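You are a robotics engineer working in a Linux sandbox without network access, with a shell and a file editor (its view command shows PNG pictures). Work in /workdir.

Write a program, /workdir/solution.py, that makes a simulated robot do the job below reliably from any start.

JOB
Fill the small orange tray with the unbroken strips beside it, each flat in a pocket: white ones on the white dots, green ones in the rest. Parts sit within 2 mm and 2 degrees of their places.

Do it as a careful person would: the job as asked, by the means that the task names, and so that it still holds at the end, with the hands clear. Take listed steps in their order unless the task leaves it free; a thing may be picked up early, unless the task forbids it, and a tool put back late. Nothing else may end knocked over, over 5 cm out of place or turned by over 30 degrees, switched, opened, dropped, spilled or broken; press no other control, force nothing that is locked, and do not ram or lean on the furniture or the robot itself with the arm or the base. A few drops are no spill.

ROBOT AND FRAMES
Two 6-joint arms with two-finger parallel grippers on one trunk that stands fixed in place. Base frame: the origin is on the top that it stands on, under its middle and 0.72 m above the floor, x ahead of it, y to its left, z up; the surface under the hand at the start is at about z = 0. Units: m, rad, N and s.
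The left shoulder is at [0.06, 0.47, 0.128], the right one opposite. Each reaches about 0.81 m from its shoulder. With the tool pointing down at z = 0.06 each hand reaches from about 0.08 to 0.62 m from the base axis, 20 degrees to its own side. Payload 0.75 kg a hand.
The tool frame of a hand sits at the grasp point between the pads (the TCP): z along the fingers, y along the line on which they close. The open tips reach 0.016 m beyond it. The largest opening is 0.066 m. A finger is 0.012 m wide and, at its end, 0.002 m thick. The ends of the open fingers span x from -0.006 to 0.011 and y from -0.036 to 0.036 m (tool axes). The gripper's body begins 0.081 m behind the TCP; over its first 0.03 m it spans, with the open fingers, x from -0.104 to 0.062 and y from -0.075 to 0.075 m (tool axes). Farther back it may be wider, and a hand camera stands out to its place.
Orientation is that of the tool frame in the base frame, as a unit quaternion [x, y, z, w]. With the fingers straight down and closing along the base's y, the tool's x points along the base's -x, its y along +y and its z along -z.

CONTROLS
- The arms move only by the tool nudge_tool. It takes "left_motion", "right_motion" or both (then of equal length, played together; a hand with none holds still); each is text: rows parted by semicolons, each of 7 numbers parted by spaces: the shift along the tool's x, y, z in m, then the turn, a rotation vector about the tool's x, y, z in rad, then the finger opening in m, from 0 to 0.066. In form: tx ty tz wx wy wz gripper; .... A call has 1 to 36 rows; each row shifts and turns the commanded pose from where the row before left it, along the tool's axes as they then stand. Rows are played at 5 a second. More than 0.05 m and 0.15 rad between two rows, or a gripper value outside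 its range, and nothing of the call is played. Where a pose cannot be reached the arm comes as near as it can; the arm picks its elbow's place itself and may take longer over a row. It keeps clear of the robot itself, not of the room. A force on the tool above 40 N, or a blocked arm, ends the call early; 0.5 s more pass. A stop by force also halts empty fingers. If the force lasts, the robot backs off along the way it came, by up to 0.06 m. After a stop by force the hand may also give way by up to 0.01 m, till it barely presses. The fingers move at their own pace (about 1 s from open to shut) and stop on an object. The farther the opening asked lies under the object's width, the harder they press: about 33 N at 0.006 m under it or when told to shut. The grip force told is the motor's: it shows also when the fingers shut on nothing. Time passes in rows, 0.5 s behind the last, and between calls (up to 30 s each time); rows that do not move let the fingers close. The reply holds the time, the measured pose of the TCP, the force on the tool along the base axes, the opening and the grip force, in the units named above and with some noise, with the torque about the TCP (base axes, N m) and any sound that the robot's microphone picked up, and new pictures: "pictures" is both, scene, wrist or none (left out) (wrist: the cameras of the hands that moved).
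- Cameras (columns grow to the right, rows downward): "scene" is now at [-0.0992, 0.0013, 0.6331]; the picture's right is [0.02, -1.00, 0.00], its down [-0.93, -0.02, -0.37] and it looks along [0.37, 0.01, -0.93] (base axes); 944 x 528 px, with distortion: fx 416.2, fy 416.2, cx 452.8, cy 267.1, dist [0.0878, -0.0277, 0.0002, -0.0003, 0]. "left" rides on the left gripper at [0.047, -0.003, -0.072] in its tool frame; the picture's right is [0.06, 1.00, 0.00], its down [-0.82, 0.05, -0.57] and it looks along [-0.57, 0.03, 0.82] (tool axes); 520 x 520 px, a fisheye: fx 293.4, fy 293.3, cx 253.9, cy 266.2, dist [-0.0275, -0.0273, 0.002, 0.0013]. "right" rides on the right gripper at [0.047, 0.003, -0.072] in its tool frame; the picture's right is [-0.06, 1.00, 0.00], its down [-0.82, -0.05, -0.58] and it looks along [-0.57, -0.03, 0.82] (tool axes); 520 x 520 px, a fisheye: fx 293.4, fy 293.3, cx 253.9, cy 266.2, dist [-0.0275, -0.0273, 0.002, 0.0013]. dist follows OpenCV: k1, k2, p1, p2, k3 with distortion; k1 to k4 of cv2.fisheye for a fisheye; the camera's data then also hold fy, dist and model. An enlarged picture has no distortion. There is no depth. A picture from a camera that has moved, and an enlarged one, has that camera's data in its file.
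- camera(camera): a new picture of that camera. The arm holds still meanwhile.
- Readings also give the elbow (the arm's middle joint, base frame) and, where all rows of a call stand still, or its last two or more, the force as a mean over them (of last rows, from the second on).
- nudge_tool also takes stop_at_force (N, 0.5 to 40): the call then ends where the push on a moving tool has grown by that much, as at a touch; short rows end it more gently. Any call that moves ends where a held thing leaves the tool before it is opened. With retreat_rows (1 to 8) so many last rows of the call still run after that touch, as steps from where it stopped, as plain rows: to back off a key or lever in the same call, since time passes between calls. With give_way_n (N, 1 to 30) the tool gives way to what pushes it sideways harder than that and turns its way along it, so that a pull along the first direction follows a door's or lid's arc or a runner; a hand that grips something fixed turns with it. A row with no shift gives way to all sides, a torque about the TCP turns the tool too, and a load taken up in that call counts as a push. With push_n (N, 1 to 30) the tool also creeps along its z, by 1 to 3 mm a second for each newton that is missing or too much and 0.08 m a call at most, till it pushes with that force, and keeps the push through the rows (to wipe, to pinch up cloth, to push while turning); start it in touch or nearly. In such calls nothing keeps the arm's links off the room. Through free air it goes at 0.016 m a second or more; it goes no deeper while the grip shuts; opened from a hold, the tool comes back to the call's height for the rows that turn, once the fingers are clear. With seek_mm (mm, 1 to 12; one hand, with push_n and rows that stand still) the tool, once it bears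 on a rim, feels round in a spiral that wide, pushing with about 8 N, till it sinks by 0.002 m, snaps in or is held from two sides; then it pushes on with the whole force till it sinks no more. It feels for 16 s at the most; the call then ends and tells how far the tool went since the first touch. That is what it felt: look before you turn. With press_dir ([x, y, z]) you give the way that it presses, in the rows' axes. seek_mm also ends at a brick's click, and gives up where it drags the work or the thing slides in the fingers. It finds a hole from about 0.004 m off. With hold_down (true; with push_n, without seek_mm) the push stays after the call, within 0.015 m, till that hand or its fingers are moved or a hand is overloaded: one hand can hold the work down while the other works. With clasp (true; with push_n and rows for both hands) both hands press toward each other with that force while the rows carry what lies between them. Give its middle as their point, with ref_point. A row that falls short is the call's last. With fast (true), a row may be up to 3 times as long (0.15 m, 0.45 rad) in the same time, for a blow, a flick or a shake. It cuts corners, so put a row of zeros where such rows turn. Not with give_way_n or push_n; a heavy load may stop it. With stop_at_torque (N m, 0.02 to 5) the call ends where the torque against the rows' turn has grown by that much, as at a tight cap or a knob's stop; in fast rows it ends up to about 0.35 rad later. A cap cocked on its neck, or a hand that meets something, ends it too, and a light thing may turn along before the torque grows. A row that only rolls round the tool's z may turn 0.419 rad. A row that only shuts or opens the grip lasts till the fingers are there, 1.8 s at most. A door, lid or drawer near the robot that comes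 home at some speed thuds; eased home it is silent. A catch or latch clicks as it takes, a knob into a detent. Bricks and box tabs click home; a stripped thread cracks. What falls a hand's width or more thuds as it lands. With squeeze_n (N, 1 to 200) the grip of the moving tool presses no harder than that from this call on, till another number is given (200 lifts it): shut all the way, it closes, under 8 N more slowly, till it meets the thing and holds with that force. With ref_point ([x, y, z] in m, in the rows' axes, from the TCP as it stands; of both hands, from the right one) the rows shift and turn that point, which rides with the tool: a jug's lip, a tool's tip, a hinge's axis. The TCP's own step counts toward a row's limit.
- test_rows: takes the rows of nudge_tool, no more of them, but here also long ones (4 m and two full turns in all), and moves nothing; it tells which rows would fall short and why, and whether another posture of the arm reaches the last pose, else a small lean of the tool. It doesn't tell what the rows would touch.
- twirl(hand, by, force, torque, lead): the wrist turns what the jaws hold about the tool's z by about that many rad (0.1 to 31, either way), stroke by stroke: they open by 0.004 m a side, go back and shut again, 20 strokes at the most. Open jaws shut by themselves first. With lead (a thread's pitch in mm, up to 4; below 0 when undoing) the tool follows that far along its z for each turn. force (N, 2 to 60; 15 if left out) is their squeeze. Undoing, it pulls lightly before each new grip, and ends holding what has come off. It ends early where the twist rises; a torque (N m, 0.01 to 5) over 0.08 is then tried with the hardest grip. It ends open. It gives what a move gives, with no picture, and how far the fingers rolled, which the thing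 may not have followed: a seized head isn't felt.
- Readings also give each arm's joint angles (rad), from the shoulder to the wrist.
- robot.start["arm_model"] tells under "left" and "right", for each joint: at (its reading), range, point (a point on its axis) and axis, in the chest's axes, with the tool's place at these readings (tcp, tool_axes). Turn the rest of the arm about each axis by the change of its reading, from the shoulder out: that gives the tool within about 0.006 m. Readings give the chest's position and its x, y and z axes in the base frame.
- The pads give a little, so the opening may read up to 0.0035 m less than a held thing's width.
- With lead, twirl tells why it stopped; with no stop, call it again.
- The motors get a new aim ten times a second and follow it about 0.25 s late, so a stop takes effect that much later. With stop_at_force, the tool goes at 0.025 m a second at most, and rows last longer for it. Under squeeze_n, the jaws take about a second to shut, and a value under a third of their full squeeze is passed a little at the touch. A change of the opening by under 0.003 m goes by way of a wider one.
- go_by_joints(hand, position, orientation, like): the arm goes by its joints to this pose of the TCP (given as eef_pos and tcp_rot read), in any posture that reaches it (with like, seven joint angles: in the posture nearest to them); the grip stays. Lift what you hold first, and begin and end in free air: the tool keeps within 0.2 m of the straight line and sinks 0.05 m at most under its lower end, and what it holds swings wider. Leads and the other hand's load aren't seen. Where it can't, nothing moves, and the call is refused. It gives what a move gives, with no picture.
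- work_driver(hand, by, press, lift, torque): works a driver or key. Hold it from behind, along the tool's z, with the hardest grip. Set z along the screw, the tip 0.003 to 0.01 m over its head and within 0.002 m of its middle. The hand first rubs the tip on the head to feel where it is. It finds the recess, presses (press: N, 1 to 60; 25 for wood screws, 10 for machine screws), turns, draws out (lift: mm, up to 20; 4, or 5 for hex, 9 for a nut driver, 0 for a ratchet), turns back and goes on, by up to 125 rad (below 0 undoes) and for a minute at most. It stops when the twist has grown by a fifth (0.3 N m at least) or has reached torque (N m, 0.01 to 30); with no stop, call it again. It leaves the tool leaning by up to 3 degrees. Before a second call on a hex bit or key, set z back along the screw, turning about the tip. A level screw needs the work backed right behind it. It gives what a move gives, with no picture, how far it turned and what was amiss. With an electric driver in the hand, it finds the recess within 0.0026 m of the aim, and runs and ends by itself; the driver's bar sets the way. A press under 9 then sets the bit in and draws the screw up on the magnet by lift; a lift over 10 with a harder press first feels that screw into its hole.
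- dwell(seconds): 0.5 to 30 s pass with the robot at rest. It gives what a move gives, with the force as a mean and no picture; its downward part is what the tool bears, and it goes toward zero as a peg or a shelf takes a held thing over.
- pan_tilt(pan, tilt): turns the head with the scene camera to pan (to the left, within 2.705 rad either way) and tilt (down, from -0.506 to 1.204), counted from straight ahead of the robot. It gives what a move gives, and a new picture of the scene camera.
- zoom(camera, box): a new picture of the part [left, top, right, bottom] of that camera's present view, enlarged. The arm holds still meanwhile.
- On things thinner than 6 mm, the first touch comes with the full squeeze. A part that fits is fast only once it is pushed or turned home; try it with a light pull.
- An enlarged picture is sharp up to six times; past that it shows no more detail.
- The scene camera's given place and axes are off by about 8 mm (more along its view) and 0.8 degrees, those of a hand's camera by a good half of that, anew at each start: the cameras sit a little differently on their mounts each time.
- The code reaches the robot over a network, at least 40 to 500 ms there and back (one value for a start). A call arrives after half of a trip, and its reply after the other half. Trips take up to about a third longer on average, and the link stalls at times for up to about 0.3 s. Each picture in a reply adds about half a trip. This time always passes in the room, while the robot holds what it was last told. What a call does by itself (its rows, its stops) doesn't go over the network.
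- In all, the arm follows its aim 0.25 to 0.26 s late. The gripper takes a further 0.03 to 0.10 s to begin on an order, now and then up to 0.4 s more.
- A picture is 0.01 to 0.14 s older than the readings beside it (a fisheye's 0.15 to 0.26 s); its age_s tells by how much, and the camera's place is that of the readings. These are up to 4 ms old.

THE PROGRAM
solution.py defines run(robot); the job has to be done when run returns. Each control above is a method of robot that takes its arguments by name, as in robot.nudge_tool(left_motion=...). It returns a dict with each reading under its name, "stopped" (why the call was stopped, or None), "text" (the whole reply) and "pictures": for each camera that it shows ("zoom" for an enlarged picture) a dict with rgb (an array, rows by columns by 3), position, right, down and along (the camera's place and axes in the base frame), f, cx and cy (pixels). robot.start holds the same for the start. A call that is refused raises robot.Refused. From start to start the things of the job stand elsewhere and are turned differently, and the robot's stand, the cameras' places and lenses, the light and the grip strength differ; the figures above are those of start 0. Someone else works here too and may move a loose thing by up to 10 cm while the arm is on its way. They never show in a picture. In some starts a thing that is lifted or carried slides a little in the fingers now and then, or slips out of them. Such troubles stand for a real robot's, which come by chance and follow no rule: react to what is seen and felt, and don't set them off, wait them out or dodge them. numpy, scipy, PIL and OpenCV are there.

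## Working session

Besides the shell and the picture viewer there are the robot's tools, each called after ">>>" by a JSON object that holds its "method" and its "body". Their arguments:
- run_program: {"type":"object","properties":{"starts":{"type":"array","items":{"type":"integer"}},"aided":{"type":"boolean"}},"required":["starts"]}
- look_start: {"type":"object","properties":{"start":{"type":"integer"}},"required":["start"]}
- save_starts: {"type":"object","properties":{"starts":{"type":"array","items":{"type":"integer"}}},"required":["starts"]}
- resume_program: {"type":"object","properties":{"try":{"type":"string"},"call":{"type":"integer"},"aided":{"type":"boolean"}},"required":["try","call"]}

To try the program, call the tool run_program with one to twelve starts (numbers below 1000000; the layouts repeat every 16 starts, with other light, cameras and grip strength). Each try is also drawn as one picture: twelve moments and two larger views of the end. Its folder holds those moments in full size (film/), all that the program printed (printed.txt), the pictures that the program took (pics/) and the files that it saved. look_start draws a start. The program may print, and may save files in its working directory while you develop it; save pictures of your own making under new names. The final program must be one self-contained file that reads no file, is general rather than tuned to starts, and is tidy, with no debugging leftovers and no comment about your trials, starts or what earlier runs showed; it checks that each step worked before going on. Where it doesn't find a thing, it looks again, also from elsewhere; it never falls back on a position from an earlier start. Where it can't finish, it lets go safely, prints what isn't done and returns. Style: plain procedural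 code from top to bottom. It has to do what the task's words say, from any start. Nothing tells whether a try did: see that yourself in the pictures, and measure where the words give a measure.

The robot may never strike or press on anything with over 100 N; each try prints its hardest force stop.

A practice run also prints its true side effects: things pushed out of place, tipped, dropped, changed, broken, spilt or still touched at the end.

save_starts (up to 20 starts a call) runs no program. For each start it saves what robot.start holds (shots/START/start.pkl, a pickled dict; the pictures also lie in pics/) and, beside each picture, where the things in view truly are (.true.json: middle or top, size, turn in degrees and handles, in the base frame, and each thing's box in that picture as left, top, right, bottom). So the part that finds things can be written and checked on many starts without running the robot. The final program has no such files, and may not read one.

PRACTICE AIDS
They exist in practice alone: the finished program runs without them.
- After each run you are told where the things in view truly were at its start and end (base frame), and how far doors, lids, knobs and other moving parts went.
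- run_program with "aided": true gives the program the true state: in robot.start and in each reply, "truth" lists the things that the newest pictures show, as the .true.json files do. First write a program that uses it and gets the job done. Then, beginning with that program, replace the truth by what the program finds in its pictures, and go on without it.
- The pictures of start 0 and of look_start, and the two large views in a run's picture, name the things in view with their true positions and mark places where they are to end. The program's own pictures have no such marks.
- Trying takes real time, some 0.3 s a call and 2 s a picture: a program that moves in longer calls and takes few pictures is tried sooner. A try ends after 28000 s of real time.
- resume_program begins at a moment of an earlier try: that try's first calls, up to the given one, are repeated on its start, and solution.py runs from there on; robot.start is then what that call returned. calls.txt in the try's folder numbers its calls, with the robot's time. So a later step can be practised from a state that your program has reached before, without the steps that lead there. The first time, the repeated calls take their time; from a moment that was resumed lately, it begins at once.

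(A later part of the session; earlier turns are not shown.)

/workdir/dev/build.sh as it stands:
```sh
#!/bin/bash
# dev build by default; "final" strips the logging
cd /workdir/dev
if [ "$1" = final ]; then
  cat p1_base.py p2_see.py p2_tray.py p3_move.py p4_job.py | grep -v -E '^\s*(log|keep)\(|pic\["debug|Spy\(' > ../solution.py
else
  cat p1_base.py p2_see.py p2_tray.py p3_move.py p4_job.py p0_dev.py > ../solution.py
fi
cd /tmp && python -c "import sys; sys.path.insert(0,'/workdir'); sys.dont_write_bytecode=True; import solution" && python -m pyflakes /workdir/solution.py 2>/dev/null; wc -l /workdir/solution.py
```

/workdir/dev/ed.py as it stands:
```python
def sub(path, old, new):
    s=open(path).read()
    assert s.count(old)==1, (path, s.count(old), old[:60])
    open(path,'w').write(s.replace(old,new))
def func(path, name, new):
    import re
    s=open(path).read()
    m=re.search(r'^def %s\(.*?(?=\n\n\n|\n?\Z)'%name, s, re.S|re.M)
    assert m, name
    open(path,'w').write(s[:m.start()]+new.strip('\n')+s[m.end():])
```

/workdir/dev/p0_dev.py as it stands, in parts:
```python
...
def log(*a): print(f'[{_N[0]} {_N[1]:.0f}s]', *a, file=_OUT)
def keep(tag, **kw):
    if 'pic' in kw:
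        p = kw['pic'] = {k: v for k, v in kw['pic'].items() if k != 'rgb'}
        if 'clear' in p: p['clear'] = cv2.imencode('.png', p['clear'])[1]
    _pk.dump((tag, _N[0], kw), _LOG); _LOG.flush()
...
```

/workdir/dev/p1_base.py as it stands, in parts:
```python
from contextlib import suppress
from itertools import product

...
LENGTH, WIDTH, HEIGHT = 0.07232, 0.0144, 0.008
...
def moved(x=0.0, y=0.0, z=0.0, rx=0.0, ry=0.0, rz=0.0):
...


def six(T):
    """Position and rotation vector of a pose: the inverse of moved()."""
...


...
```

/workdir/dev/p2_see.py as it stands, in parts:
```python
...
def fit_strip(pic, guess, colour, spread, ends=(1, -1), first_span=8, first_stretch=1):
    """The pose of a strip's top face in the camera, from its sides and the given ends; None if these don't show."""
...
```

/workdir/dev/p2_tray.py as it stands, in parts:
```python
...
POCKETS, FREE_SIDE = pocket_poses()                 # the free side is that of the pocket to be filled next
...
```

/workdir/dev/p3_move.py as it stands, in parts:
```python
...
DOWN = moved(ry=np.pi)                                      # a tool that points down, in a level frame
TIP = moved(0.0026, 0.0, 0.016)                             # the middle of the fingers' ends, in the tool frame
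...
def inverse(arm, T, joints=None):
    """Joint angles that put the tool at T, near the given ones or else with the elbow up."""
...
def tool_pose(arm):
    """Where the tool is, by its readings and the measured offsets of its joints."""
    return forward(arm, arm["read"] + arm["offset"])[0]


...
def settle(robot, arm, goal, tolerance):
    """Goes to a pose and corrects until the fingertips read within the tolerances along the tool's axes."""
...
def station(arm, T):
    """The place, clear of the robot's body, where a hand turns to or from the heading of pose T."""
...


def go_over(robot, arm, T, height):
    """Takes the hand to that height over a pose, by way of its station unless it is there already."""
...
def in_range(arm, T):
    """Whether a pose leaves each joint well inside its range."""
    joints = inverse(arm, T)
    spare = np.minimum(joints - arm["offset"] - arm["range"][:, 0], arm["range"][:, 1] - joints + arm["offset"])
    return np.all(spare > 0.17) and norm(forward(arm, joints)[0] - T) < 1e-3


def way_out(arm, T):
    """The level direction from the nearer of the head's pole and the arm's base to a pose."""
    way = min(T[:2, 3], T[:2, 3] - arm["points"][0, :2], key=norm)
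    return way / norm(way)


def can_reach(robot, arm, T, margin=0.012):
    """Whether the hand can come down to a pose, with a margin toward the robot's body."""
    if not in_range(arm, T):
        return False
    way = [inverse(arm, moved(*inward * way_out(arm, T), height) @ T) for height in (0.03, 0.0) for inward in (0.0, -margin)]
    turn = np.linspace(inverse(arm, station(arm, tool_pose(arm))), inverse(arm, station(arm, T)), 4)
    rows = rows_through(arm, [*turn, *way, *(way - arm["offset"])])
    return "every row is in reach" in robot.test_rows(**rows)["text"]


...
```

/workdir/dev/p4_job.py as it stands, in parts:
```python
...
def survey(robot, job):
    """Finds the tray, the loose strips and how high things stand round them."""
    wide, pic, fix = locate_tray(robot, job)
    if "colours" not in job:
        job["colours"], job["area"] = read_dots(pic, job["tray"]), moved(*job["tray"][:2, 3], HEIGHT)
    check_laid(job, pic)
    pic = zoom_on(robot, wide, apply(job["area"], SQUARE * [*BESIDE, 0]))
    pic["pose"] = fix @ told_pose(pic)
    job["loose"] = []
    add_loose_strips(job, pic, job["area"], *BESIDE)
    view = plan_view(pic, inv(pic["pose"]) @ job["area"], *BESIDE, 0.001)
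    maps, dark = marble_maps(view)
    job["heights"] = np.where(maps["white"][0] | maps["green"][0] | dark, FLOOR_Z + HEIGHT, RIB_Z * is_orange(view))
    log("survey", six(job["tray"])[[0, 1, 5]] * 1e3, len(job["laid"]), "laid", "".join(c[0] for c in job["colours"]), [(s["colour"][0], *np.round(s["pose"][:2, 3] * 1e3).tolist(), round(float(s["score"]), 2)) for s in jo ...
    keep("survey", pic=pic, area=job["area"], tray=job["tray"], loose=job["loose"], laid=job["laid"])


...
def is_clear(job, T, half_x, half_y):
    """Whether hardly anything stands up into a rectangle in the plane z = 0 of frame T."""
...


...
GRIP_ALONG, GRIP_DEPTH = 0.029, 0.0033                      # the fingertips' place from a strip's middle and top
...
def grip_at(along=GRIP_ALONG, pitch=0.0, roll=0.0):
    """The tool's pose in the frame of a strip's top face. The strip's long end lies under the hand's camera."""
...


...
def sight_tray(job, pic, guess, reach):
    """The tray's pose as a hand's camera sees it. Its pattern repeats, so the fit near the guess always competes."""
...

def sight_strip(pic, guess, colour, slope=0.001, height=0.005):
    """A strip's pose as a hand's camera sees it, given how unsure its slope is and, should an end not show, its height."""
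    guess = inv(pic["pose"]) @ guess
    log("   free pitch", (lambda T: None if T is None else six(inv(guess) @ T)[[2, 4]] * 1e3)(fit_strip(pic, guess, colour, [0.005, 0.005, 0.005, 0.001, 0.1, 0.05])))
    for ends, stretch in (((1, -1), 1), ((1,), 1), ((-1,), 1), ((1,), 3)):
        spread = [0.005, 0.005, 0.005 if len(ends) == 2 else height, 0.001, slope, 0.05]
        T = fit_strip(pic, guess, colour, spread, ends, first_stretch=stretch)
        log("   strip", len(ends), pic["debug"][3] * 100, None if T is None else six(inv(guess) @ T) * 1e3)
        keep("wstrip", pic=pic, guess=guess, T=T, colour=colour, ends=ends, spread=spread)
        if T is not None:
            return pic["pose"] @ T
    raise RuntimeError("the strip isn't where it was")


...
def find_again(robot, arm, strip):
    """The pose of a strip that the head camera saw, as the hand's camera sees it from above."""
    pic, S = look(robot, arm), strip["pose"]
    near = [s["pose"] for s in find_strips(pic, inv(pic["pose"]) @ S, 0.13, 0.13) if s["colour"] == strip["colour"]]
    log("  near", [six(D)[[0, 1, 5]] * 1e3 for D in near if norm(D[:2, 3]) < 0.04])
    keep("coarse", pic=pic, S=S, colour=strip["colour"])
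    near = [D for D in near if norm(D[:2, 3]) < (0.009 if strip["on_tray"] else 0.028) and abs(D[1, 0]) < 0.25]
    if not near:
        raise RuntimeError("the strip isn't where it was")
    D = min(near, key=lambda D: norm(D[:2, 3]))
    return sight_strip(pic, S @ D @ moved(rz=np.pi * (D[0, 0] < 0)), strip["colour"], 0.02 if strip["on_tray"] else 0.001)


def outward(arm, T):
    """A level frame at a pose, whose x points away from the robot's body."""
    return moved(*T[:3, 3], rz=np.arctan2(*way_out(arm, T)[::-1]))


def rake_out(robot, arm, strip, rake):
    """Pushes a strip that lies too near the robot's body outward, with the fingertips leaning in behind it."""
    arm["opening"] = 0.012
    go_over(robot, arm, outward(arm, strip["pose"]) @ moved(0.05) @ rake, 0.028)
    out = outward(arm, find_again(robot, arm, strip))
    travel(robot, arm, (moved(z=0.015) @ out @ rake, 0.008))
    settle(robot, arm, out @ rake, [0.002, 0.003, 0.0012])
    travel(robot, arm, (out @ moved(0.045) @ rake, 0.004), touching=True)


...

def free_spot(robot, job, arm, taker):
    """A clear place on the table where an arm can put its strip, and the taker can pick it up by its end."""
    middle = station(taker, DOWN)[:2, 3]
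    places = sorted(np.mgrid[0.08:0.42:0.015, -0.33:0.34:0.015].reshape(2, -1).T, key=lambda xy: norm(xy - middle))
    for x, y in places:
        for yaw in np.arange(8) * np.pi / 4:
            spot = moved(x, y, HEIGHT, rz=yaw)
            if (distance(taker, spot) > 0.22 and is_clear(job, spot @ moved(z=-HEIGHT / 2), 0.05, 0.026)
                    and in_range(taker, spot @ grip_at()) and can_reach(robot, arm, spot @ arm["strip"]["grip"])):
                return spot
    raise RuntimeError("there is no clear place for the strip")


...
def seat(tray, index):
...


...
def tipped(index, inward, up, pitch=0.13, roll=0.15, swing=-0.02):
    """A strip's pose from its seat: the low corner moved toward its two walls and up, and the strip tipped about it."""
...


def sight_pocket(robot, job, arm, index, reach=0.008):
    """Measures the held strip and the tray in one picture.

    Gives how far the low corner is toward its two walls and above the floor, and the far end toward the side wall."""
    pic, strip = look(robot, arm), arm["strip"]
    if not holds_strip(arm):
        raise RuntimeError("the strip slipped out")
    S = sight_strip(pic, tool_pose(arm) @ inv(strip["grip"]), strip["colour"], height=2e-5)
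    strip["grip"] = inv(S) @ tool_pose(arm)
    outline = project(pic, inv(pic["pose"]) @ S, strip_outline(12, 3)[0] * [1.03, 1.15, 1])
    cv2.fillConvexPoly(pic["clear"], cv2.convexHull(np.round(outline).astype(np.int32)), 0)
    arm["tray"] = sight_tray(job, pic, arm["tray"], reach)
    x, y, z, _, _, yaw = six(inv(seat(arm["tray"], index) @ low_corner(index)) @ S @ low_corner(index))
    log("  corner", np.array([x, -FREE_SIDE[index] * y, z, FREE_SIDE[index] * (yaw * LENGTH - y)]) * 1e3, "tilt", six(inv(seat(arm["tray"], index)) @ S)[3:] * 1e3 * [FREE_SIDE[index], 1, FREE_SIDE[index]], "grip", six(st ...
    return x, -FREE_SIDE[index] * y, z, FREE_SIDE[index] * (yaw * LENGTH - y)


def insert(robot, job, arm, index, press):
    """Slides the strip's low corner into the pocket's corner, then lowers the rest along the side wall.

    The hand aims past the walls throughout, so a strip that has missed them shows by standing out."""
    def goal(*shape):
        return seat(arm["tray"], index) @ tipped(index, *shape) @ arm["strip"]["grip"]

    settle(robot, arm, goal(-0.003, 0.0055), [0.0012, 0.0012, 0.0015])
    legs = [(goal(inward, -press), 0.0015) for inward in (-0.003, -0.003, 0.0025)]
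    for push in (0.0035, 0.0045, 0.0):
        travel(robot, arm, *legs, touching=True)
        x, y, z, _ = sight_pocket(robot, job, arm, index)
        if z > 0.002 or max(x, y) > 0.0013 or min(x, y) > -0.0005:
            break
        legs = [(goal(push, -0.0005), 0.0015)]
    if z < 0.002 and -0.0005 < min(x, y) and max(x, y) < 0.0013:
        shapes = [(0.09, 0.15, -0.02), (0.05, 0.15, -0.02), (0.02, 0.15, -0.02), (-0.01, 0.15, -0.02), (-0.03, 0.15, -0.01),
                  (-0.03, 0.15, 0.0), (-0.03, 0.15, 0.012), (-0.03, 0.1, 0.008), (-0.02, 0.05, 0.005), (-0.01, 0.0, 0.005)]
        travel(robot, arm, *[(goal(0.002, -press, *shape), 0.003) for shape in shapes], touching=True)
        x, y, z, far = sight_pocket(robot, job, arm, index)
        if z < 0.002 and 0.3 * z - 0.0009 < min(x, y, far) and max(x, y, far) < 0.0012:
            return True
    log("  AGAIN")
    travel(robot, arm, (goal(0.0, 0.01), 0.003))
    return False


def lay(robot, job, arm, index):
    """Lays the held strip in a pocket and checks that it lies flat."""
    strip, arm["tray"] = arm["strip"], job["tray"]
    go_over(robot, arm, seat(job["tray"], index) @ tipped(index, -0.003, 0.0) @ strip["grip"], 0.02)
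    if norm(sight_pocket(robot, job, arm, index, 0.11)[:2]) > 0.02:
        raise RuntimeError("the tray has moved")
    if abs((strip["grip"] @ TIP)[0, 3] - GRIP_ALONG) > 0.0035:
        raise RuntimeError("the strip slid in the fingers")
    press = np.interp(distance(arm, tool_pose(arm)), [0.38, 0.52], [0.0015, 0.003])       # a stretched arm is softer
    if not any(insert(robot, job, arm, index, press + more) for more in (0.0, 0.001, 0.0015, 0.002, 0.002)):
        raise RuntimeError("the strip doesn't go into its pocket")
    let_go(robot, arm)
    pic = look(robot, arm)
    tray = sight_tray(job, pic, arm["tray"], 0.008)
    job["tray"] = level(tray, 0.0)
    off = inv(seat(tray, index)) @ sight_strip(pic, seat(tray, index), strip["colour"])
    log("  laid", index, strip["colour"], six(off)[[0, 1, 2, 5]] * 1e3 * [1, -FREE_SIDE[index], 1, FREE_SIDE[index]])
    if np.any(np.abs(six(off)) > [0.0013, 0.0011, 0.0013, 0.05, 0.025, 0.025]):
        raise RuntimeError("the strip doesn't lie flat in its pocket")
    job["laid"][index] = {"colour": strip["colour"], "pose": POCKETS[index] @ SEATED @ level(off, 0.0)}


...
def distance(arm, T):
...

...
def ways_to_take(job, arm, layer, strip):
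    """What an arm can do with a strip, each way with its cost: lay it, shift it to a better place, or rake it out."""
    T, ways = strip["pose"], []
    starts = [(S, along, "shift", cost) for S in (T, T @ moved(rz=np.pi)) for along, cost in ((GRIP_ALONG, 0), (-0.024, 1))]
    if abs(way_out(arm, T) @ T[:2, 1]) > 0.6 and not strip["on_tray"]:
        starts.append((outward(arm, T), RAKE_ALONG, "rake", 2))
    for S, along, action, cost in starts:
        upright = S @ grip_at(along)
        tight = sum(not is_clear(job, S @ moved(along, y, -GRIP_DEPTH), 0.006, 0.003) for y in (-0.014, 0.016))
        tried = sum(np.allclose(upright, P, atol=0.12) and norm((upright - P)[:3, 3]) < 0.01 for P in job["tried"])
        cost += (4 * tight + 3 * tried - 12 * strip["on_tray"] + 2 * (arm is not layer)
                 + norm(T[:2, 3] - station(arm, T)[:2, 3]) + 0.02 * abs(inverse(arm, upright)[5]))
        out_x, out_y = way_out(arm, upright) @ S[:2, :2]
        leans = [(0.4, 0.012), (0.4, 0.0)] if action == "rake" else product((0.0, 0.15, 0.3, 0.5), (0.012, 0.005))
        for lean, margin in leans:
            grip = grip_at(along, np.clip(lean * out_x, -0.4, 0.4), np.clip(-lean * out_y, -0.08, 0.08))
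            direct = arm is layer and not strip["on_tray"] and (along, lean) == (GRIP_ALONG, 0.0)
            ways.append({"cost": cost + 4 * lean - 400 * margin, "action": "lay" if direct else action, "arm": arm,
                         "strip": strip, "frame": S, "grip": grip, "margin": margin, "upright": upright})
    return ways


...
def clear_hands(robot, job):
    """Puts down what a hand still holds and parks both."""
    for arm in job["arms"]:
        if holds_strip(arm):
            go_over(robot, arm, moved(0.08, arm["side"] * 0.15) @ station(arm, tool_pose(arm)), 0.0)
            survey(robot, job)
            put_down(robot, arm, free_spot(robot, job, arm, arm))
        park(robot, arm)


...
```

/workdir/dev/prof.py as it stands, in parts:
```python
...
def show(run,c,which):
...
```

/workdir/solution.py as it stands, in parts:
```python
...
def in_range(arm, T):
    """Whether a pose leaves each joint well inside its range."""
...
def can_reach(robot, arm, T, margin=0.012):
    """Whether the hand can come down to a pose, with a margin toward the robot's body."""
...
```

```bash
cd /workdir/dev; cp p3_move.py old/p3_019.py; cp p4_job.py old/p4_019.py; cat ed.py ins.py; cat > x5.py <<'E'
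from ed import *
func('p4_job.py','sight_strip','''def sight_strip(pic, guess, colour, height=0.005, least_slope=0.15):
    """A strip's pose as a hand's camera sees it, given how unsure its height is should an end not show.

    Slope shows poorly, so the guess's slope stands unless it is off by more than least_slope."""
    guess = inv(pic["pose"]) @ guess
    T = fit_strip(pic, guess, colour, [0.005, 0.005, 0.005, 0.001, 0.1, 0.05], first_stretch=2)
    log("   free pitch", None if T is None else six(inv(guess) @ T)[[2, 4]] * 1e3)
    if T is not None and abs(six(inv(guess) @ T)[4]) > least_slope:
        log("   strip SLOPED", pic["debug"][3] * 100, six(inv(guess) @ T) * 1e3)
        keep("wstrip", pic=pic, guess=guess, T=T, colour=colour, ends=(1, -1), spread=None)
        return pic["pose"] @ T
    for ends, stretch, rise_spread, slope_spread in (((1, -1), 1, 0.005, 0.001), ((1,), 1, height, 0.001),
                                                     ((-1,), 1, height, 0.001), ((1,), 3, height, 0.001), ((1,), 1, 0.005, 0.1)):
        T = fit_strip(pic, guess, colour, [0.005, 0.005, rise_spread, 0.001, slope_spread, 0.05], ends, first_stretch=stretch)
        log("   strip", len(ends), slope_spread, pic["debug"][3] * 100, None if T is None else six(inv(guess) @ T) * 1e3)
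        keep("wstrip", pic=pic, guess=guess, T=T, colour=colour, ends=ends, spread=[0.005, 0.005, rise_spread, 0.001, slope_spread, 0.05])
        if T is not None:
            return pic["pose"] @ T
    raise RuntimeError("the strip isn't where it was")
''')
sub('p4_job.py','''strip["colour"], 0.02 if strip["on_tray"] else 0.001)''','''strip["colour"], least_slope=0.04 if strip["on_tray"] else 0.15)''')
sub('p4_job.py','''def sight_pocket(robot, job, arm, index, reach=0.008):''','''def sight_pocket(robot, job, arm, index, hovering=False):''')
sub('p4_job.py','''strip["colour"], height=2e-5)''','''strip["colour"], 2e-5, 0.04 if hovering else 0.15)''')
sub('p4_job.py','''    arm["tray"] = sight_tray(job, pic, arm["tray"], reach)''','''    arm["tray"] = sight_tray(job, pic, arm["tray"], 0.11 if hovering else 0.008)''')
sub('p4_job.py','''def insert(robot, job, arm, index, press):''','''def hover(robot, job, arm, index):
    """Takes the held strip over a pocket and measures both. The far end keeps clear of the strips laid across it."""
    back = moved(0.022 if index >= len(POCKETS) // 3 else 0.0)
    go_over(robot, arm, seat(arm["tray"], index) @ back @ tipped(index, -0.003, 0.0) @ arm["strip"]["grip"], 0.02)
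    before = arm["tray"]
    sight_pocket(robot, job, arm, index, hovering=True)
    if norm((arm["tray"] - before)[:2, 3]) > 0.018:
        raise RuntimeError("the tray has moved")
    along, _, _, _, pitch, _ = six(arm["strip"]["grip"] @ TIP @ DOWN)
    if abs(along - GRIP_ALONG) > 0.0035 or abs(pitch) > 0.2:
        raise RuntimeError("the strip slid in the fingers")


def insert(robot, job, arm, index, press):''')
sub('p4_job.py','''    settle(robot, arm, goal(-0.003, 0.0055)''','''    hover(robot, job, arm, index)
    settle(robot, arm, goal(-0.003, 0.0055)''')
sub('p4_job.py','''    go_over(robot, arm, seat(job["tray"], index) @ tipped(index, -0.003, 0.0) @ strip["grip"], 0.02)
    if norm(sight_pocket(robot, job, arm, index, 0.11)[:2]) > 0.02:
        raise RuntimeError("the tray has moved")
    if abs((strip["grip"] @ TIP)[0, 3] - GRIP_ALONG) > 0.0035:
        raise RuntimeError("the strip slid in the fingers")
    press = np.interp(distance(arm, tool_pose(arm)), [0.38, 0.52], [0.0015, 0.003])       # a stretched arm is softer
''','''    reach = distance(arm, seat(job["tray"], index) @ strip["grip"])
    press = np.interp(reach, [0.38, 0.52], [0.0015, 0.003])     # a stretched arm is softer
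''')
sub('p4_job.py','''            go_over(robot, arm, moved(0.08, arm["side"] * 0.15) @ station(arm, tool_pose(arm)), 0.0)''','''            go_over(robot, arm, moved(0.08, arm["side"] * 0.15) @ station(arm, DOWN), 0.0)''')
sub('p4_job.py','''    job["heights"] = np.where(maps["white"][0] | maps["green"][0] | dark, ''','''    bulky = cv2.morphologyEx(dark.astype(np.uint8), cv2.MORPH_OPEN, np.ones((13, 13))) > 0
    job["heights"] = np.where(maps["white"][0] | maps["green"][0] | bulky, ''')
sub('p4_job.py','''    if abs(way_out(arm, T) @ T[:2, 1]) > 0.6 and not strip["on_tray"]:''','''    handy = 0.2 < distance(arm, T) < 0.55 and norm(T[:2, 3]) > 0.2
    if abs(way_out(arm, T) @ T[:2, 1]) > 0.6 and not handy and not strip["on_tray"]:''')
func('p3_move.py','way_out','''def way_out(arm, T):
    """The level direction in which a pose gets handier: from the head's pole or the arm's base, or back from full stretch."""
    from_base = T[:2, 3] - arm["points"][0, :2]
    way = min(T[:2, 3], from_base, key=norm)
    return way / norm(way) if norm(way) < 0.3 else -from_base / norm(from_base)
''')
sub('p3_move.py','''    """Whether a pose leaves each joint well inside its range."""''','''    """Whether a pose leaves each joint well inside its range, and the elbow bent."""''')
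sub('p3_move.py','''np.all(spare > 0.17) and''','''np.all(spare > 0.17) and joints[2] > 0.7 and''')
sub('p3_move.py','''    turn = np.linspace(inverse(arm, station(arm, tool_pose(arm))), inverse(arm, station(arm, T)), 4)
''','''    waiting = inverse(arm, station(arm, T))
    turn = np.linspace([*waiting[:5], arm["command"][5]], waiting, 4)
''')
sub('p4_job.py','''whose x points away from the robot's body''','''whose x points the way out''')
sub('p4_job.py','''Pushes a strip that lies too near the robot's body outward, with the fingertips leaning in behind it.''','''Pushes a strip that can't be gripped where it lies, with the fingertips leaning in behind it.''')
E
python x5.py; ./build.sh; python ins.py $(cd ../runs; ls -d 019_*) | tail -30 | cut -c1-200; cat ../runs/019_*/out.txt | grep " laid [0-9]" | sed 's/.*\[//; s/\]//' | python -c "
import sys,numpy as np
A=np.array([list(map(float,l.split())) for l in sys.stdin]); np.set_printoptions(precision=2,suppress=True); print(len(A)); print(np.percentile(A,[0,2,50,98,100],axis=0))"
```

```text
def sub(path, old, new):
    s=open(path).read()
    assert s.count(old)==1, (path, s.count(old), old[:60])
    open(path,'w').write(s.replace(old,new))
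def func(path, name, new):
    import re
    s=open(path).read()
    m=re.search(r'^def %s\(.*?(?=\n\n\n|\n?\Z)'%name, s, re.S|re.M)
    assert m, name
    open(path,'w').write(s[:m.start()]+new.strip('\n')+s[m.end():])
import sys,re
for run in sys.argv[1:]:
    print('---',run); line=''
    for l in open(f'/workdir/runs/{run}/out.txt'):
        n=l.split()[0][1:]
        if '=== pocket' in l:
            if 'c(' in line and line.count('c(')>1: print(line)
            line='P'+l.split()[4]+'@'+n
        elif ' pick ' in l: line+=' '+l.split()[3][0].upper()+l.split()[4][0]
        elif ' corner ' in l:
            v=[[float(x) for x in g.split()] for g in re.findall(r'\[([-\d. ]+)\]',l)]
            if v[0][2]>10: line+=' c(d%.1f)'%-v[2][2]
            else: line+=' c(%.1f %.1f %.1f%s)'%(*v[0][:3],' f%.1f'%v[0][3] if v[1][1]<60 else '')
        elif 'AGAIN' in l: line+=' X'
        elif '  laid' in l: line+=' OK'
        elif 'TROUBLE' in l: line+=' T'
    print(line)
1116 /workdir/solution.py
P13@341 Lw c(d4.5) c(0.4 0.2 -0.5) c(0.0 0.6 0.4 f0.6) OK
P14@386 Lg c(d3.7) c(-0.2 0.2 -0.2) c(-0.1 0.6 0.5 f0.0) OK
--- 019_start30
P0@5 Lg c(d1.5) c(0.5 -0.0 -0.5) c(-0.4 0.3 1.5 f-0.4) OK
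P1@31 Rw c(d2.2) c(0.0 0.0 -0.2) c(0.3 0.7 0.6 f0.7) OK
P2@66 Rg c(d1.8) c(1.9 1.4 1.3) X c(3.3 2.2 1.3) X c(1.0 -0.0 -0.6) c(3.8 0.8 2.4 f0.4) X c(0.1 -0.0 -0.3) c(0.2 0.5 0.9 f0.9) OK
P3@104 Lw c(d2.9) c(-0.1 -0.0 -0.3) c(0.4 1.0 0.8 f0.3) OK
P4@128 Lg c(d3.1) c(-1.1 0.1 -0.5) c(0.0 0.2 -0.1) c(-0.6 -0.4 0.4 f-0.4) OK
P5@150 Rg c(d4.0) c(-0.1 -0.0 -0.7) c(0.2 0.3 0.7 f0.3) OK
P6@174 Rw c(d3.1) c(0.0 -0.0 -0.9) c(0.4 0.6 0.9 f0.3) OK
P7@195 Rg c(d2.8) c(0.1 -0.2 -0.5) c(0.0 -0.3 0.6 f-0.6) OK
P8@218 Rw c(d3.7) c(0.2 -0.0 -0.7) c(0.5 0.7 0.5 f0.2) OK
P9@305 Rg c(d1.9) c(0.2 0.2 0.6) c(0.4 0.9 0.1 f0.4) OK
P10@361 Lg c(d2.7) c(-0.3 0.1 0.1) c(-0.4 0.5 0.0 f0.1) OK
P11@383 Lw c(d3.0) c(-0.2 -0.1 -0.7) c(-0.3 0.4 0.4 f-0.2) OK
P12@483 Lg c(d2.2) c(1.5 0.7 1.5) X c(0.1 0.0 -0.3) c(-0.2 0.1 -0.2 f-0.4) OK
P13@537 Lw c(d4.5) c(0.4 -2.2 -0.5) c(2.1 2.9 1.7) X c(0.3 -0.0 -0.5) c(-0.6 0.4 0.4 f0.2) OK
P14@606 Lg c(d2.5) c(0.2 0.2 -0.2) c(0.5 0.8 0.1 f0.9) OK
--- 019_start31
P0@5 Lg c(d3.6) c(-0.5 -0.0 -0.4) c(0.2 0.1 0.5) c(0.2 0.5 0.4 f0.2) OK
P1@38 Rw c(d3.6) c(0.1 -1.4 0.3) c(0.5 0.2 1.9) c(0.4 0.7 0.5 f0.8) OK
P2@70 Rg c(d0.6) c(0.7 -0.2 -2.1) c(0.3 0.6 0.6 f0.6) OK
P3@92 Lw c(d4.4) c(0.1 0.0 0.2) c(0.2 0.6 0.5 f0.4) OK
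P4@115 Lg c(d2.9) c(-0.2 -0.1 -0.4) c(0.4 0.5 0.6 f0.5) OK
P5@140 Rg c(d2.0) c(-0.1 0.1 0.3) c(0.3 0.2 0.1 f0.1) OK
P6@163 Rw c(d3.3) c(-0.2 -0.9 0.0) c(0.0 0.1 0.7) c(0.1 -0.5 0.4 f-0.5) OK
P7@186 Rg c(d2.2) c(-0.2 -0.5 0.6) c(0.1 0.3 1.3) c(0.3 0.4 0.1 f0.1) OK
P8@212 Rw c(d3.2) c(-0.0 -0.1 0.3) c(0.4 0.6 0.6 f0.0) OK
P9@235 Rg c(d2.7) c(-1.5 -0.2 -0.7) c(-0.1 0.2 -0.3) c(0.5 0.1 -0.0 f0.5) OK
P10@260 Lg c(d5.3) c(-1.2 0.1 1.4) c(-1.0 0.2 1.9) c(-0.7 0.4 2.9) X c(-1.6 0.1 1.2) T T T T T T T
140
[[ -0.9   -0.7   -0.7  -15.4 ]
 [ -0.6   -0.6   -0.6  -13.01]
 [  0.3    0.2   -0.2   -0.9 ]
 [  0.7    0.6    0.22   8.12]
 [  0.8    0.7    0.7   12.4 ]]
```

```bash
cd /workdir/dev; cat ../runs/019_*/out.txt | grep -A1 -E "   tray [0-9]+ \[[0-9]+, " | grep -B1 corner | grep " tray " | sed 's/.*\[//; s/\]//' | python -c "
import sys,numpy as np
A=np.array([list(map(float,l.split())) for l in sys.stdin]); np.set_printoptions(precision=2,suppress=True); print(len(A)); print(np.percentile(np.hypot(A[:,0],A[:,1]),[50,90,98,100],axis=0))"
cat > x6.py <<'E'
from ed import *
func('p4_job.py','free_spot','''def free_spot(robot, job, arm, taker):
    """A clear place on the table where an arm can put its strip, and the taker can pick it up by its end."""
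    middle = station(taker, DOWN)[:2, 3]
    places = sorted(np.mgrid[0.08:0.42:0.015, -0.33:0.34:0.015].reshape(2, -1).T, key=lambda xy: norm(xy - middle))
    spots = (moved(x, y, HEIGHT, rz=yaw) for x, y in places for yaw in np.arange(8) * np.pi / 4)
    clear = (spot for spot in spots if distance(taker, spot) > 0.22 and is_clear(job, spot @ moved(z=-HEIGHT / 2), 0.05, 0.026)
             and in_range(taker, spot @ grip_at()) and in_range(arm, spot @ arm["strip"]["grip"]))
    for spot in islice(clear, 100):
        if can_reach(robot, arm, spot @ arm["strip"]["grip"]):
            return spot
    raise RuntimeError("there is no clear place for the strip")
''')
sub('p1_base.py','from itertools import product','from itertools import islice, product')
sub('p4_job.py','[0.0013, 0.0011, 0.0013, 0.05, 0.025, 0.025]','[0.0013, 0.0011, 0.0011, 0.05, 0.025, 0.025]')
E
python x6.py; ./build.sh; head -12 ../solution.py
```

```text
141
[0.8  3.14 4.23 5.46]
1116 /workdir/solution.py
from contextlib import suppress
from itertools import islice, product

import cv2
import numpy as np
from numpy.linalg import inv, norm
from scipy.ndimage import gaussian_filter1d
from scipy.spatial.transform import Rotation

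# The parts, in metres. The tray's frame lies on the table under its middle.
LENGTH, WIDTH, HEIGHT = 0.07232, 0.0144, 0.008
CELL_LENGTH, CELL_WIDTH = 0.07482, 0.0169
```

>>> {"method": "run_program", "body": {"starts": [17,31,30,19,21,24,26,28], "aided": true}}

```text
start 17: the program ran to its end; ended at 748 s after 381 calls; force stops 0; side effects: none; picture: runs/020_start17/film.png
truly, at the start (base frame, m): marble strip middle [0.134, 0.182, 0.004], turned -92.0 degrees; marble strip middle [0.222, 0.185, 0.004], turned -75.0 degrees; marble strip middle [0.352, -0.02, 0.004], turned 25.0 degrees; marble strip middle [0.229, -0.145, 0.004], turned -18.0 degrees; marble strip middle [0.155, -0.29, 0.004], turned 0.0 degrees; marble strip middle [0.245, -0.202, 0.004], turned 5.0 degrees; marble strip middle [0.019, -0.132, 0.004], turned 2.0 degrees; marble strip middle [-0.036, 0.142, 0.004], turned -92.0 degrees; marble strip middle [0.066, 0.24, 0.004], turned -82.0 degrees; marble strip middle [0.017, 0.231, 0.004], turned -76.0 degrees; marble strip middle [0.105, 0.341, 0.004], turned -101.0 degrees; marble strip middle [0.112, -0.239, 0.004], turned -11.0 degrees; marble strip middle [0.039, -0.297, 0.004], turned 11.0 degrees; marble strip middle [-0.001, -0.217, 0.004], turned -2.0 degrees; marble strip middle [0.262, 0.27, 0.004], turned -89.0 degrees; small pattern tray middle [0.165, 0.005, 0.004], turned -89.0 degrees
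truly, at the end (base frame, m): marble strip middle [0.129, 0.02, 0.01], turned 48.0 degrees; marble strip middle [0.187, 0.075, 0.01], turned 137.0 degrees; marble strip middle [0.167, -0.031, 0.01], turned -43.0 degrees; marble strip middle [0.153, 0.021, 0.01], turned 48.0 degrees; marble strip middle [0.12, -0.034, 0.01], turned -43.0 degrees; marble strip middle [0.177, 0.023, 0.01], turned 48.0 degrees; marble strip middle [0.144, -0.033, 0.01], turned 138.0 degrees; marble strip middle [0.115, 0.072, 0.01], turned -42.0 degrees; marble strip middle [0.139, 0.073, 0.01], turned 137.0 degrees; marble strip middle [0.163, 0.074, 0.01], turned 137.0 degrees; marble strip middle [0.21, 0.076, 0.01], turned 137.0 degrees; marble strip middle [0.2, 0.024, 0.01], turned 48.0 degrees; marble strip middle [0.215, -0.03, 0.01], turned -42.0 degrees; marble strip middle [0.191, -0.03, 0.01], turned 137.0 degrees; marble strip middle [0.224, 0.024, 0.01], turned 48.0 degrees; laid stone strip middle [0.424, 0.442, 0.008], turned 48.0 degrees
All pockets are filled.

start 31: the program ran to its end; ended at 945 s after 446 calls; force stops 0; side effects: none; picture: runs/020_start31/film.png
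truly, at the start (base frame, m): marble strip middle [0.119, 0.208, 0.004], turned -67.0 degrees; marble strip middle [0.216, 0.229, 0.004], turned -97.0 degrees; marble strip middle [0.251, -0.133, 0.004], turned -1.0 degrees; marble strip middle [0.234, -0.216, 0.004], turned -4.0 degrees; marble strip middle [0.176, -0.301, 0.004], turned -18.0 degrees; marble strip middle [0.231, -0.253, 0.004], turned -7.0 degrees; marble strip middle [0.037, -0.144, 0.004], turned -18.0 degrees; marble strip middle [-0.024, 0.146, 0.004], turned -101.0 degrees; marble strip middle [0.06, 0.212, 0.004], turned -68.0 degrees; marble strip middle [0.014, 0.19, 0.004], turned -94.0 degrees; marble strip middle [0.111, 0.33, 0.004], turned -98.0 degrees; marble strip middle [0.14, -0.214, 0.004], turned 19.0 degrees; marble strip middle [0.031, -0.254, 0.004], turned 15.0 degrees; marble strip middle [-0.001, -0.189, 0.004], turned 3.0 degrees; marble strip middle [0.163, 0.295, 0.004], turned -63.0 degrees; small pattern tray middle [0.165, 0.005, 0.004], turned -89.0 degrees
truly, at the end (base frame, m): marble strip middle [0.124, 0.01, 0.01], turned 46.0 degrees; marble strip middle [0.195, 0.011, 0.01], turned 46.0 degrees; marble strip middle [0.113, -0.044, 0.01], turned -44.0 degrees; marble strip middle [0.147, 0.01, 0.01], turned -134.0 degrees; marble strip middle [0.16, -0.043, 0.01], turned -44.0 degrees; marble strip middle [0.171, 0.011, 0.01], turned 46.0 degrees; marble strip middle [0.183, -0.043, 0.01], turned -44.0 degrees; marble strip middle [0.111, 0.063, 0.01], turned 136.0 degrees; marble strip middle [0.183, 0.063, 0.01], turned 135.0 degrees; marble strip middle [0.206, 0.064, 0.01], turned 135.0 degrees; marble strip middle [0.158, 0.062, 0.01], turned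 136.0 degrees; marble strip middle [0.136, -0.043, 0.01], turned 136.0 degrees; marble strip middle [0.207, -0.042, 0.01], turned -44.0 degrees; marble strip middle [0.135, 0.062, 0.01], turned -44.0 degrees; marble strip middle [0.218, 0.011, 0.01], turned 46.0 degrees; laid stone strip middle [0.424, 0.442, 0.008], turned 48.0 degrees
All pockets are filled.

start 30: the program ran to its end; ended at 954 s after 523 calls; force stops 0; side effects: none; picture: runs/020_start30/film.png
truly, at the start (base frame, m): marble strip middle [0.121, 0.182, 0.004], turned -77.0 degrees; marble strip middle [0.277, 0.203, 0.004], turned -101.0 degrees; marble strip middle [0.331, -0.022, 0.004], turned -3.0 degrees; marble strip middle [0.342, -0.127, 0.004], turned -36.0 degrees; marble strip middle [0.219, -0.22, 0.004], turned -3.0 degrees; marble strip middle [0.16, -0.295, 0.004], turned -23.0 degrees; marble strip middle [0.007, -0.139, 0.004], turned -10.0 degrees; marble strip middle [-0.021, 0.123, 0.004], turned -87.0 degrees; marble strip middle [-0.029, 0.277, 0.004], turned -85.0 degrees; marble strip middle [0.008, 0.211, 0.004], turned -91.0 degrees; marble strip middle [0.217, 0.201, 0.004], turned -104.0 degrees; marble strip middle [0.129, -0.238, 0.004], turned 5.0 degrees; marble strip middle [0.059, -0.32, 0.004], turned -1.0 degrees; marble strip middle [0.015, -0.2, 0.004], turned 17.0 degrees; marble strip middle [0.262, 0.329, 0.004], turned -90.0 degrees; laid stone strip middle [0.435, 0.232, 0.008], turned 48.0 degrees
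truly, at the end (base frame, m): marble strip middle [0.225, 0.024, 0.01], turned 48.0 degrees; marble strip middle [0.187, 0.074, 0.01], turned 137.0 degrees; marble strip middle [0.168, -0.032, 0.01], turned -42.0 degrees; marble strip middle [0.201, 0.023, 0.01], turned 48.0 degrees; marble strip middle [0.177, 0.022, 0.01], turned 48.0 degrees; marble strip middle [0.121, -0.034, 0.01], turned -42.0 degrees; marble strip middle [0.192, -0.031, 0.01], turned 138.0 degrees; marble strip middle [0.163, 0.074, 0.01], turned -43.0 degrees; marble strip middle [0.139, 0.073, 0.01], turned 138.0 degrees; marble strip middle [0.216, -0.03, 0.01], turned -43.0 degrees; marble strip middle [0.13, 0.019, 0.01], turned 48.0 degrees; marble strip middle [0.153, 0.021, 0.01], turned 48.0 degrees; marble strip middle [0.115, 0.071, 0.01], turned 138.0 degrees; marble strip middle [0.144, -0.033, 0.01], turned -42.0 degrees; marble strip middle [0.21, 0.076, 0.01], turned 137.0 degrees; laid stone strip middle [0.424, 0.442, 0.008], turned 48.0 degrees
All pockets are filled.

start 19: the program ran to its end; ended at 829 s after 404 calls; force stops 0; side effects: none; picture: runs/020_start19/film.png
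truly, at the start (base frame, m): marble strip middle [0.12, 0.186, 0.004], turned -81.0 degrees; marble strip middle [0.259, 0.177, 0.004], turned -84.0 degrees; marble strip middle [0.266, -0.154, 0.004], turned 21.0 degrees; marble strip middle [0.243, -0.211, 0.004], turned -13.0 degrees; marble strip middle [0.149, -0.267, 0.004], turned 7.0 degrees; marble strip middle [0.365, -0.128, 0.004], turned 28.0 degrees; marble strip middle [0.03, -0.155, 0.004], turned -11.0 degrees; marble strip middle [0.056, 0.189, 0.004], turned -104.0 degrees; marble strip middle [0.069, 0.327, 0.004], turned -102.0 degrees; marble strip middle [0.006, 0.196, 0.004], turned -108.0 degrees; marble strip middle [0.118, 0.325, 0.004], turned -109.0 degrees; marble strip middle [0.116, -0.213, 0.004], turned 6.0 degrees; marble strip middle [0.015, -0.261, 0.004], turned 2.0 degrees; marble strip middle [0.017, -0.22, 0.004], turned 11.0 degrees; marble strip middle [0.191, 0.333, 0.004], turned -77.0 degrees; small pattern tray middle [0.165, 0.005, 0.004], turned -89.0 degrees
truly, at the end (base frame, m): marble strip middle [0.13, 0.025, 0.01], turned 48.0 degrees; marble strip middle [0.201, 0.028, 0.01], turned -133.0 degrees; marble strip middle [0.177, 0.026, 0.01], turned 48.0 degrees; marble strip middle [0.154, 0.026, 0.01], turned -132.0 degrees; marble strip middle [0.121, -0.029, 0.01], turned -42.0 degrees; marble strip middle [0.168, -0.027, 0.01], turned -42.0 degrees; marble strip middle [0.192, -0.025, 0.01], turned 138.0 degrees; marble strip middle [0.211, 0.081, 0.01], turned 137.0 degrees; marble strip middle [0.188, 0.08, 0.01], turned 137.0 degrees; marble strip middle [0.116, 0.077, 0.01], turned 137.0 degrees; marble strip middle [0.164, 0.079, 0.01], turned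 138.0 degrees; marble strip middle [0.145, -0.028, 0.01], turned -42.0 degrees; marble strip middle [0.216, -0.024, 0.01], turned 137.0 degrees; marble strip middle [0.139, 0.078, 0.01], turned 137.0 degrees; marble strip middle [0.225, 0.029, 0.01], turned 48.0 degrees; laid stone strip middle [0.424, 0.442, 0.008], turned 48.0 degrees
All pockets are filled.

start 21: the program ran to its end; ended at 772 s after 406 calls; force stops 0; side effects: none; picture: runs/020_start21/film.png
truly, at the start (base frame, m): marble strip middle [0.138, 0.184, 0.004], turned -108.0 degrees; marble strip middle [0.301, 0.178, 0.004], turned -70.0 degrees; marble strip middle [0.334, -0.077, 0.004], turned -18.0 degrees; marble strip middle [0.243, -0.173, 0.004], turned 7.0 degrees; marble strip middle [0.219, -0.296, 0.004], turned -13.0 degrees; marble strip middle [0.235, -0.222, 0.004], turned 2.0 degrees; marble strip middle [0.031, -0.141, 0.004], turned 14.0 degrees; marble strip middle [0.077, 0.17, 0.004], turned -91.0 degrees; marble strip middle [0.194, 0.206, 0.004], turned -115.0 degrees; marble strip middle [0.013, 0.116, 0.004], turned -83.0 degrees; marble strip middle [0.124, 0.304, 0.004], turned -73.0 degrees; marble strip middle [0.128, -0.25, 0.004], turned 4.0 degrees; marble strip middle [0.092, -0.304, 0.004], turned -27.0 degrees; marble strip middle [0.006, -0.187, 0.004], turned -2.0 degrees; marble strip middle [0.308, 0.29, 0.004], turned -86.0 degrees; small pattern tray middle [0.165, 0.005, 0.004], turned -89.0 degrees
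truly, at the end (base frame, m): marble strip middle [0.128, 0.019, 0.01], turned 46.0 degrees; marble strip middle [0.138, 0.072, 0.01], turned 136.0 degrees; marble strip middle [0.164, -0.033, 0.01], turned -45.0 degrees; marble strip middle [0.151, 0.02, 0.01], turned 46.0 degrees; marble strip middle [0.117, -0.034, 0.01], turned -44.0 degrees; marble strip middle [0.175, 0.02, 0.01], turned 46.0 degrees; marble strip middle [0.141, -0.034, 0.01], turned -44.0 degrees; marble strip middle [0.222, 0.021, 0.01], turned 46.0 degrees; marble strip middle [0.186, 0.072, 0.01], turned 135.0 degrees; marble strip middle [0.115, 0.071, 0.01], turned -44.0 degrees; marble strip middle [0.21, 0.073, 0.01], turned 135.0 degrees; marble strip middle [0.199, 0.021, 0.01], turned 46.0 degrees; marble strip middle [0.212, -0.033, 0.01], turned 136.0 degrees; marble strip middle [0.188, -0.033, 0.01], turned 136.0 degrees; marble strip middle [0.162, 0.073, 0.01], turned 136.0 degrees; laid stone strip middle [0.424, 0.442, 0.008], turned 48.0 degrees
All pockets are filled.

start 24: the program ran to its end; ended at 939 s after 417 calls; force stops 0; side effects: none; picture: runs/020_start24/film.png
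truly, at the start (base frame, m): marble strip middle [0.122, 0.177, 0.004], turned -89.0 degrees; marble strip middle [0.227, 0.166, 0.004], turned -85.0 degrees; marble strip middle [0.263, -0.132, 0.004], turned 14.0 degrees; marble strip middle [0.247, -0.183, 0.004], turned -7.0 degrees; marble strip middle [0.135, -0.294, 0.004], turned -7.0 degrees; marble strip middle [0.238, -0.234, 0.004], turned -4.0 degrees; marble strip middle [0.007, -0.119, 0.004], turned -33.0 degrees; marble strip middle [0.165, 0.198, 0.004], turned -85.0 degrees; marble strip middle [-0.023, 0.3, 0.004], turned -90.0 degrees; marble strip middle [0.086, 0.278, 0.004], turned -80.0 degrees; marble strip middle [0.127, 0.269, 0.004], turned -90.0 degrees; marble strip middle [0.111, -0.194, 0.004], turned 5.0 degrees; marble strip middle [0.093, -0.247, 0.004], turned 10.0 degrees; marble strip middle [0.023, -0.184, 0.004], turned -16.0 degrees; marble strip middle [0.082, 0.188, 0.004], turned -104.0 degrees; laid stone strip middle [0.435, 0.232, 0.008], turned 48.0 degrees
truly, at the end (base frame, m): marble strip middle [0.221, 0.012, 0.01], turned 46.0 degrees; marble strip middle [0.198, 0.011, 0.01], turned -134.0 degrees; marble strip middle [0.116, -0.043, 0.01], turned -44.0 degrees; marble strip middle [0.137, 0.063, 0.01], turned 136.0 degrees; marble strip middle [0.163, -0.043, 0.01], turned -44.0 degrees; marble strip middle [0.174, 0.011, 0.01], turned 46.0 degrees; marble strip middle [0.186, -0.042, 0.01], turned -44.0 degrees; marble strip middle [0.126, 0.01, 0.01], turned 46.0 degrees; marble strip middle [0.185, 0.064, 0.01], turned 136.0 degrees; marble strip middle [0.161, 0.064, 0.01], turned 136.0 degrees; marble strip middle [0.208, 0.064, 0.01], turned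 136.0 degrees; marble strip middle [0.15, 0.011, 0.01], turned 46.0 degrees; marble strip middle [0.21, -0.042, 0.01], turned -44.0 degrees; marble strip middle [0.139, -0.042, 0.01], turned 136.0 degrees; marble strip middle [0.113, 0.063, 0.01], turned 136.0 degrees; laid stone strip middle [0.424, 0.442, 0.008], turned 48.0 degrees
All pockets are filled.

start 26: the program ran to its end; ended at 839 s after 410 calls; force stops 0; side effects: none; picture: runs/020_start26/film.png
truly, at the start (base frame, m): marble strip middle [0.118, 0.196, 0.004], turned -73.0 degrees; marble strip middle [0.288, 0.184, 0.004], turned -62.0 degrees; marble strip middle [0.361, -0.043, 0.004], turned -6.0 degrees; marble strip middle [0.308, -0.139, 0.004], turned -25.0 degrees; marble strip middle [0.143, -0.28, 0.004], turned 9.0 degrees; marble strip middle [0.203, -0.154, 0.004], turned -24.0 degrees; marble strip middle [0.028, -0.145, 0.004], turned -13.0 degrees; marble strip middle [0.167, 0.165, 0.004], turned -89.0 degrees; marble strip middle [0.054, 0.231, 0.004], turned -90.0 degrees; marble strip middle [0.014, 0.161, 0.004], turned -85.0 degrees; marble strip middle [0.231, 0.324, 0.004], turned -93.0 degrees; marble strip middle [0.17, -0.221, 0.004], turned -14.0 degrees; marble strip middle [0.134, -0.331, 0.004], turned -23.0 degrees; marble strip middle [0.042, -0.239, 0.004], turned 34.0 degrees; marble strip middle [0.201, 0.22, 0.004], turned -88.0 degrees; small pattern tray middle [0.165, 0.005, 0.004], turned -89.0 degrees
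truly, at the end (base frame, m): marble strip middle [0.224, 0.02, 0.01], turned 47.0 degrees; marble strip middle [0.187, 0.071, 0.01], turned 137.0 degrees; marble strip middle [0.167, -0.036, 0.01], turned -43.0 degrees; marble strip middle [0.2, 0.019, 0.01], turned 47.0 degrees; marble strip middle [0.12, -0.037, 0.01], turned -43.0 degrees; marble strip middle [0.176, 0.018, 0.01], turned 47.0 degrees; marble strip middle [0.19, -0.035, 0.01], turned 137.0 degrees; marble strip middle [0.21, 0.072, 0.01], turned 137.0 degrees; marble strip middle [0.139, 0.07, 0.01], turned 137.0 degrees; marble strip middle [0.115, 0.069, 0.01], turned 137.0 degrees; marble strip middle [0.163, 0.071, 0.01], turned 137.0 degrees; marble strip middle [0.153, 0.017, 0.01], turned 47.0 degrees; marble strip middle [0.214, -0.034, 0.01], turned 137.0 degrees; marble strip middle [0.143, -0.036, 0.01], turned -43.0 degrees; marble strip middle [0.129, 0.016, 0.01], turned 47.0 degrees; laid stone strip middle [0.424, 0.442, 0.008], turned 48.0 degrees
All pockets are filled.

start 28: the program ran to its end; ended at 795 s after 403 calls; force stops 0; side effects: none; picture: runs/020_start28/film.png
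truly, at the start (base frame, m): marble strip middle [0.109, 0.205, 0.004], turned -88.0 degrees; marble strip middle [0.253, 0.189, 0.004], turned -112.0 degrees; marble strip middle [0.353, -0.051, 0.004], turned 6.0 degrees; marble strip middle [0.216, -0.158, 0.004], turned 11.0 degrees; marble strip middle [0.127, -0.253, 0.004], turned 6.0 degrees; marble strip middle [0.213, -0.301, 0.004], turned -6.0 degrees; marble strip middle [0.036, -0.141, 0.004], turned -2.0 degrees; marble strip middle [0.142, 0.173, 0.004], turned -90.0 degrees; marble strip middle [0.092, 0.347, 0.004], turned -84.0 degrees; marble strip middle [0.062, 0.187, 0.004], turned -87.0 degrees; marble strip middle [0.18, 0.184, 0.004], turned -85.0 degrees; marble strip middle [0.193, -0.21, 0.004], turned 0.0 degrees; marble strip middle [0.01, -0.254, 0.004], turned 3.0 degrees; marble strip middle [0.093, -0.184, 0.004], turned -5.0 degrees; marble strip middle [0.199, 0.274, 0.004], turned -108.0 degrees; empty tray middle [0.472, -0.402, 0.003], turned 1.0 degrees
truly, at the end (base frame, m): marble strip middle [0.209, 0.078, 0.01], turned 134.0 degrees; marble strip middle [0.197, 0.026, 0.01], turned -136.0 degrees; marble strip middle [0.16, -0.027, 0.01], turned -46.0 degrees; marble strip middle [0.149, 0.027, 0.01], turned 45.0 degrees; marble strip middle [0.113, -0.026, 0.01], turned -46.0 degrees; marble strip middle [0.173, 0.027, 0.01], turned 44.0 degrees; marble strip middle [0.137, 0.079, 0.01], turned -46.0 degrees; marble strip middle [0.114, 0.08, 0.01], turned 134.0 degrees; marble strip middle [0.185, 0.079, 0.01], turned 134.0 degrees; marble strip middle [0.162, 0.079, 0.01], turned 134.0 degrees; marble strip middle [0.125, 0.026, 0.01], turned 44.0 degrees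; marble strip middle [0.137, -0.026, 0.01], turned -46.0 degrees; marble strip middle [0.208, -0.028, 0.01], turned 134.0 degrees; marble strip middle [0.184, -0.027, 0.01], turned -46.0 degrees; marble strip middle [0.22, 0.026, 0.01], turned 44.0 degrees; laid stone strip middle [0.424, 0.442, 0.008], turned 48.0 degrees
All pockets are filled.
```

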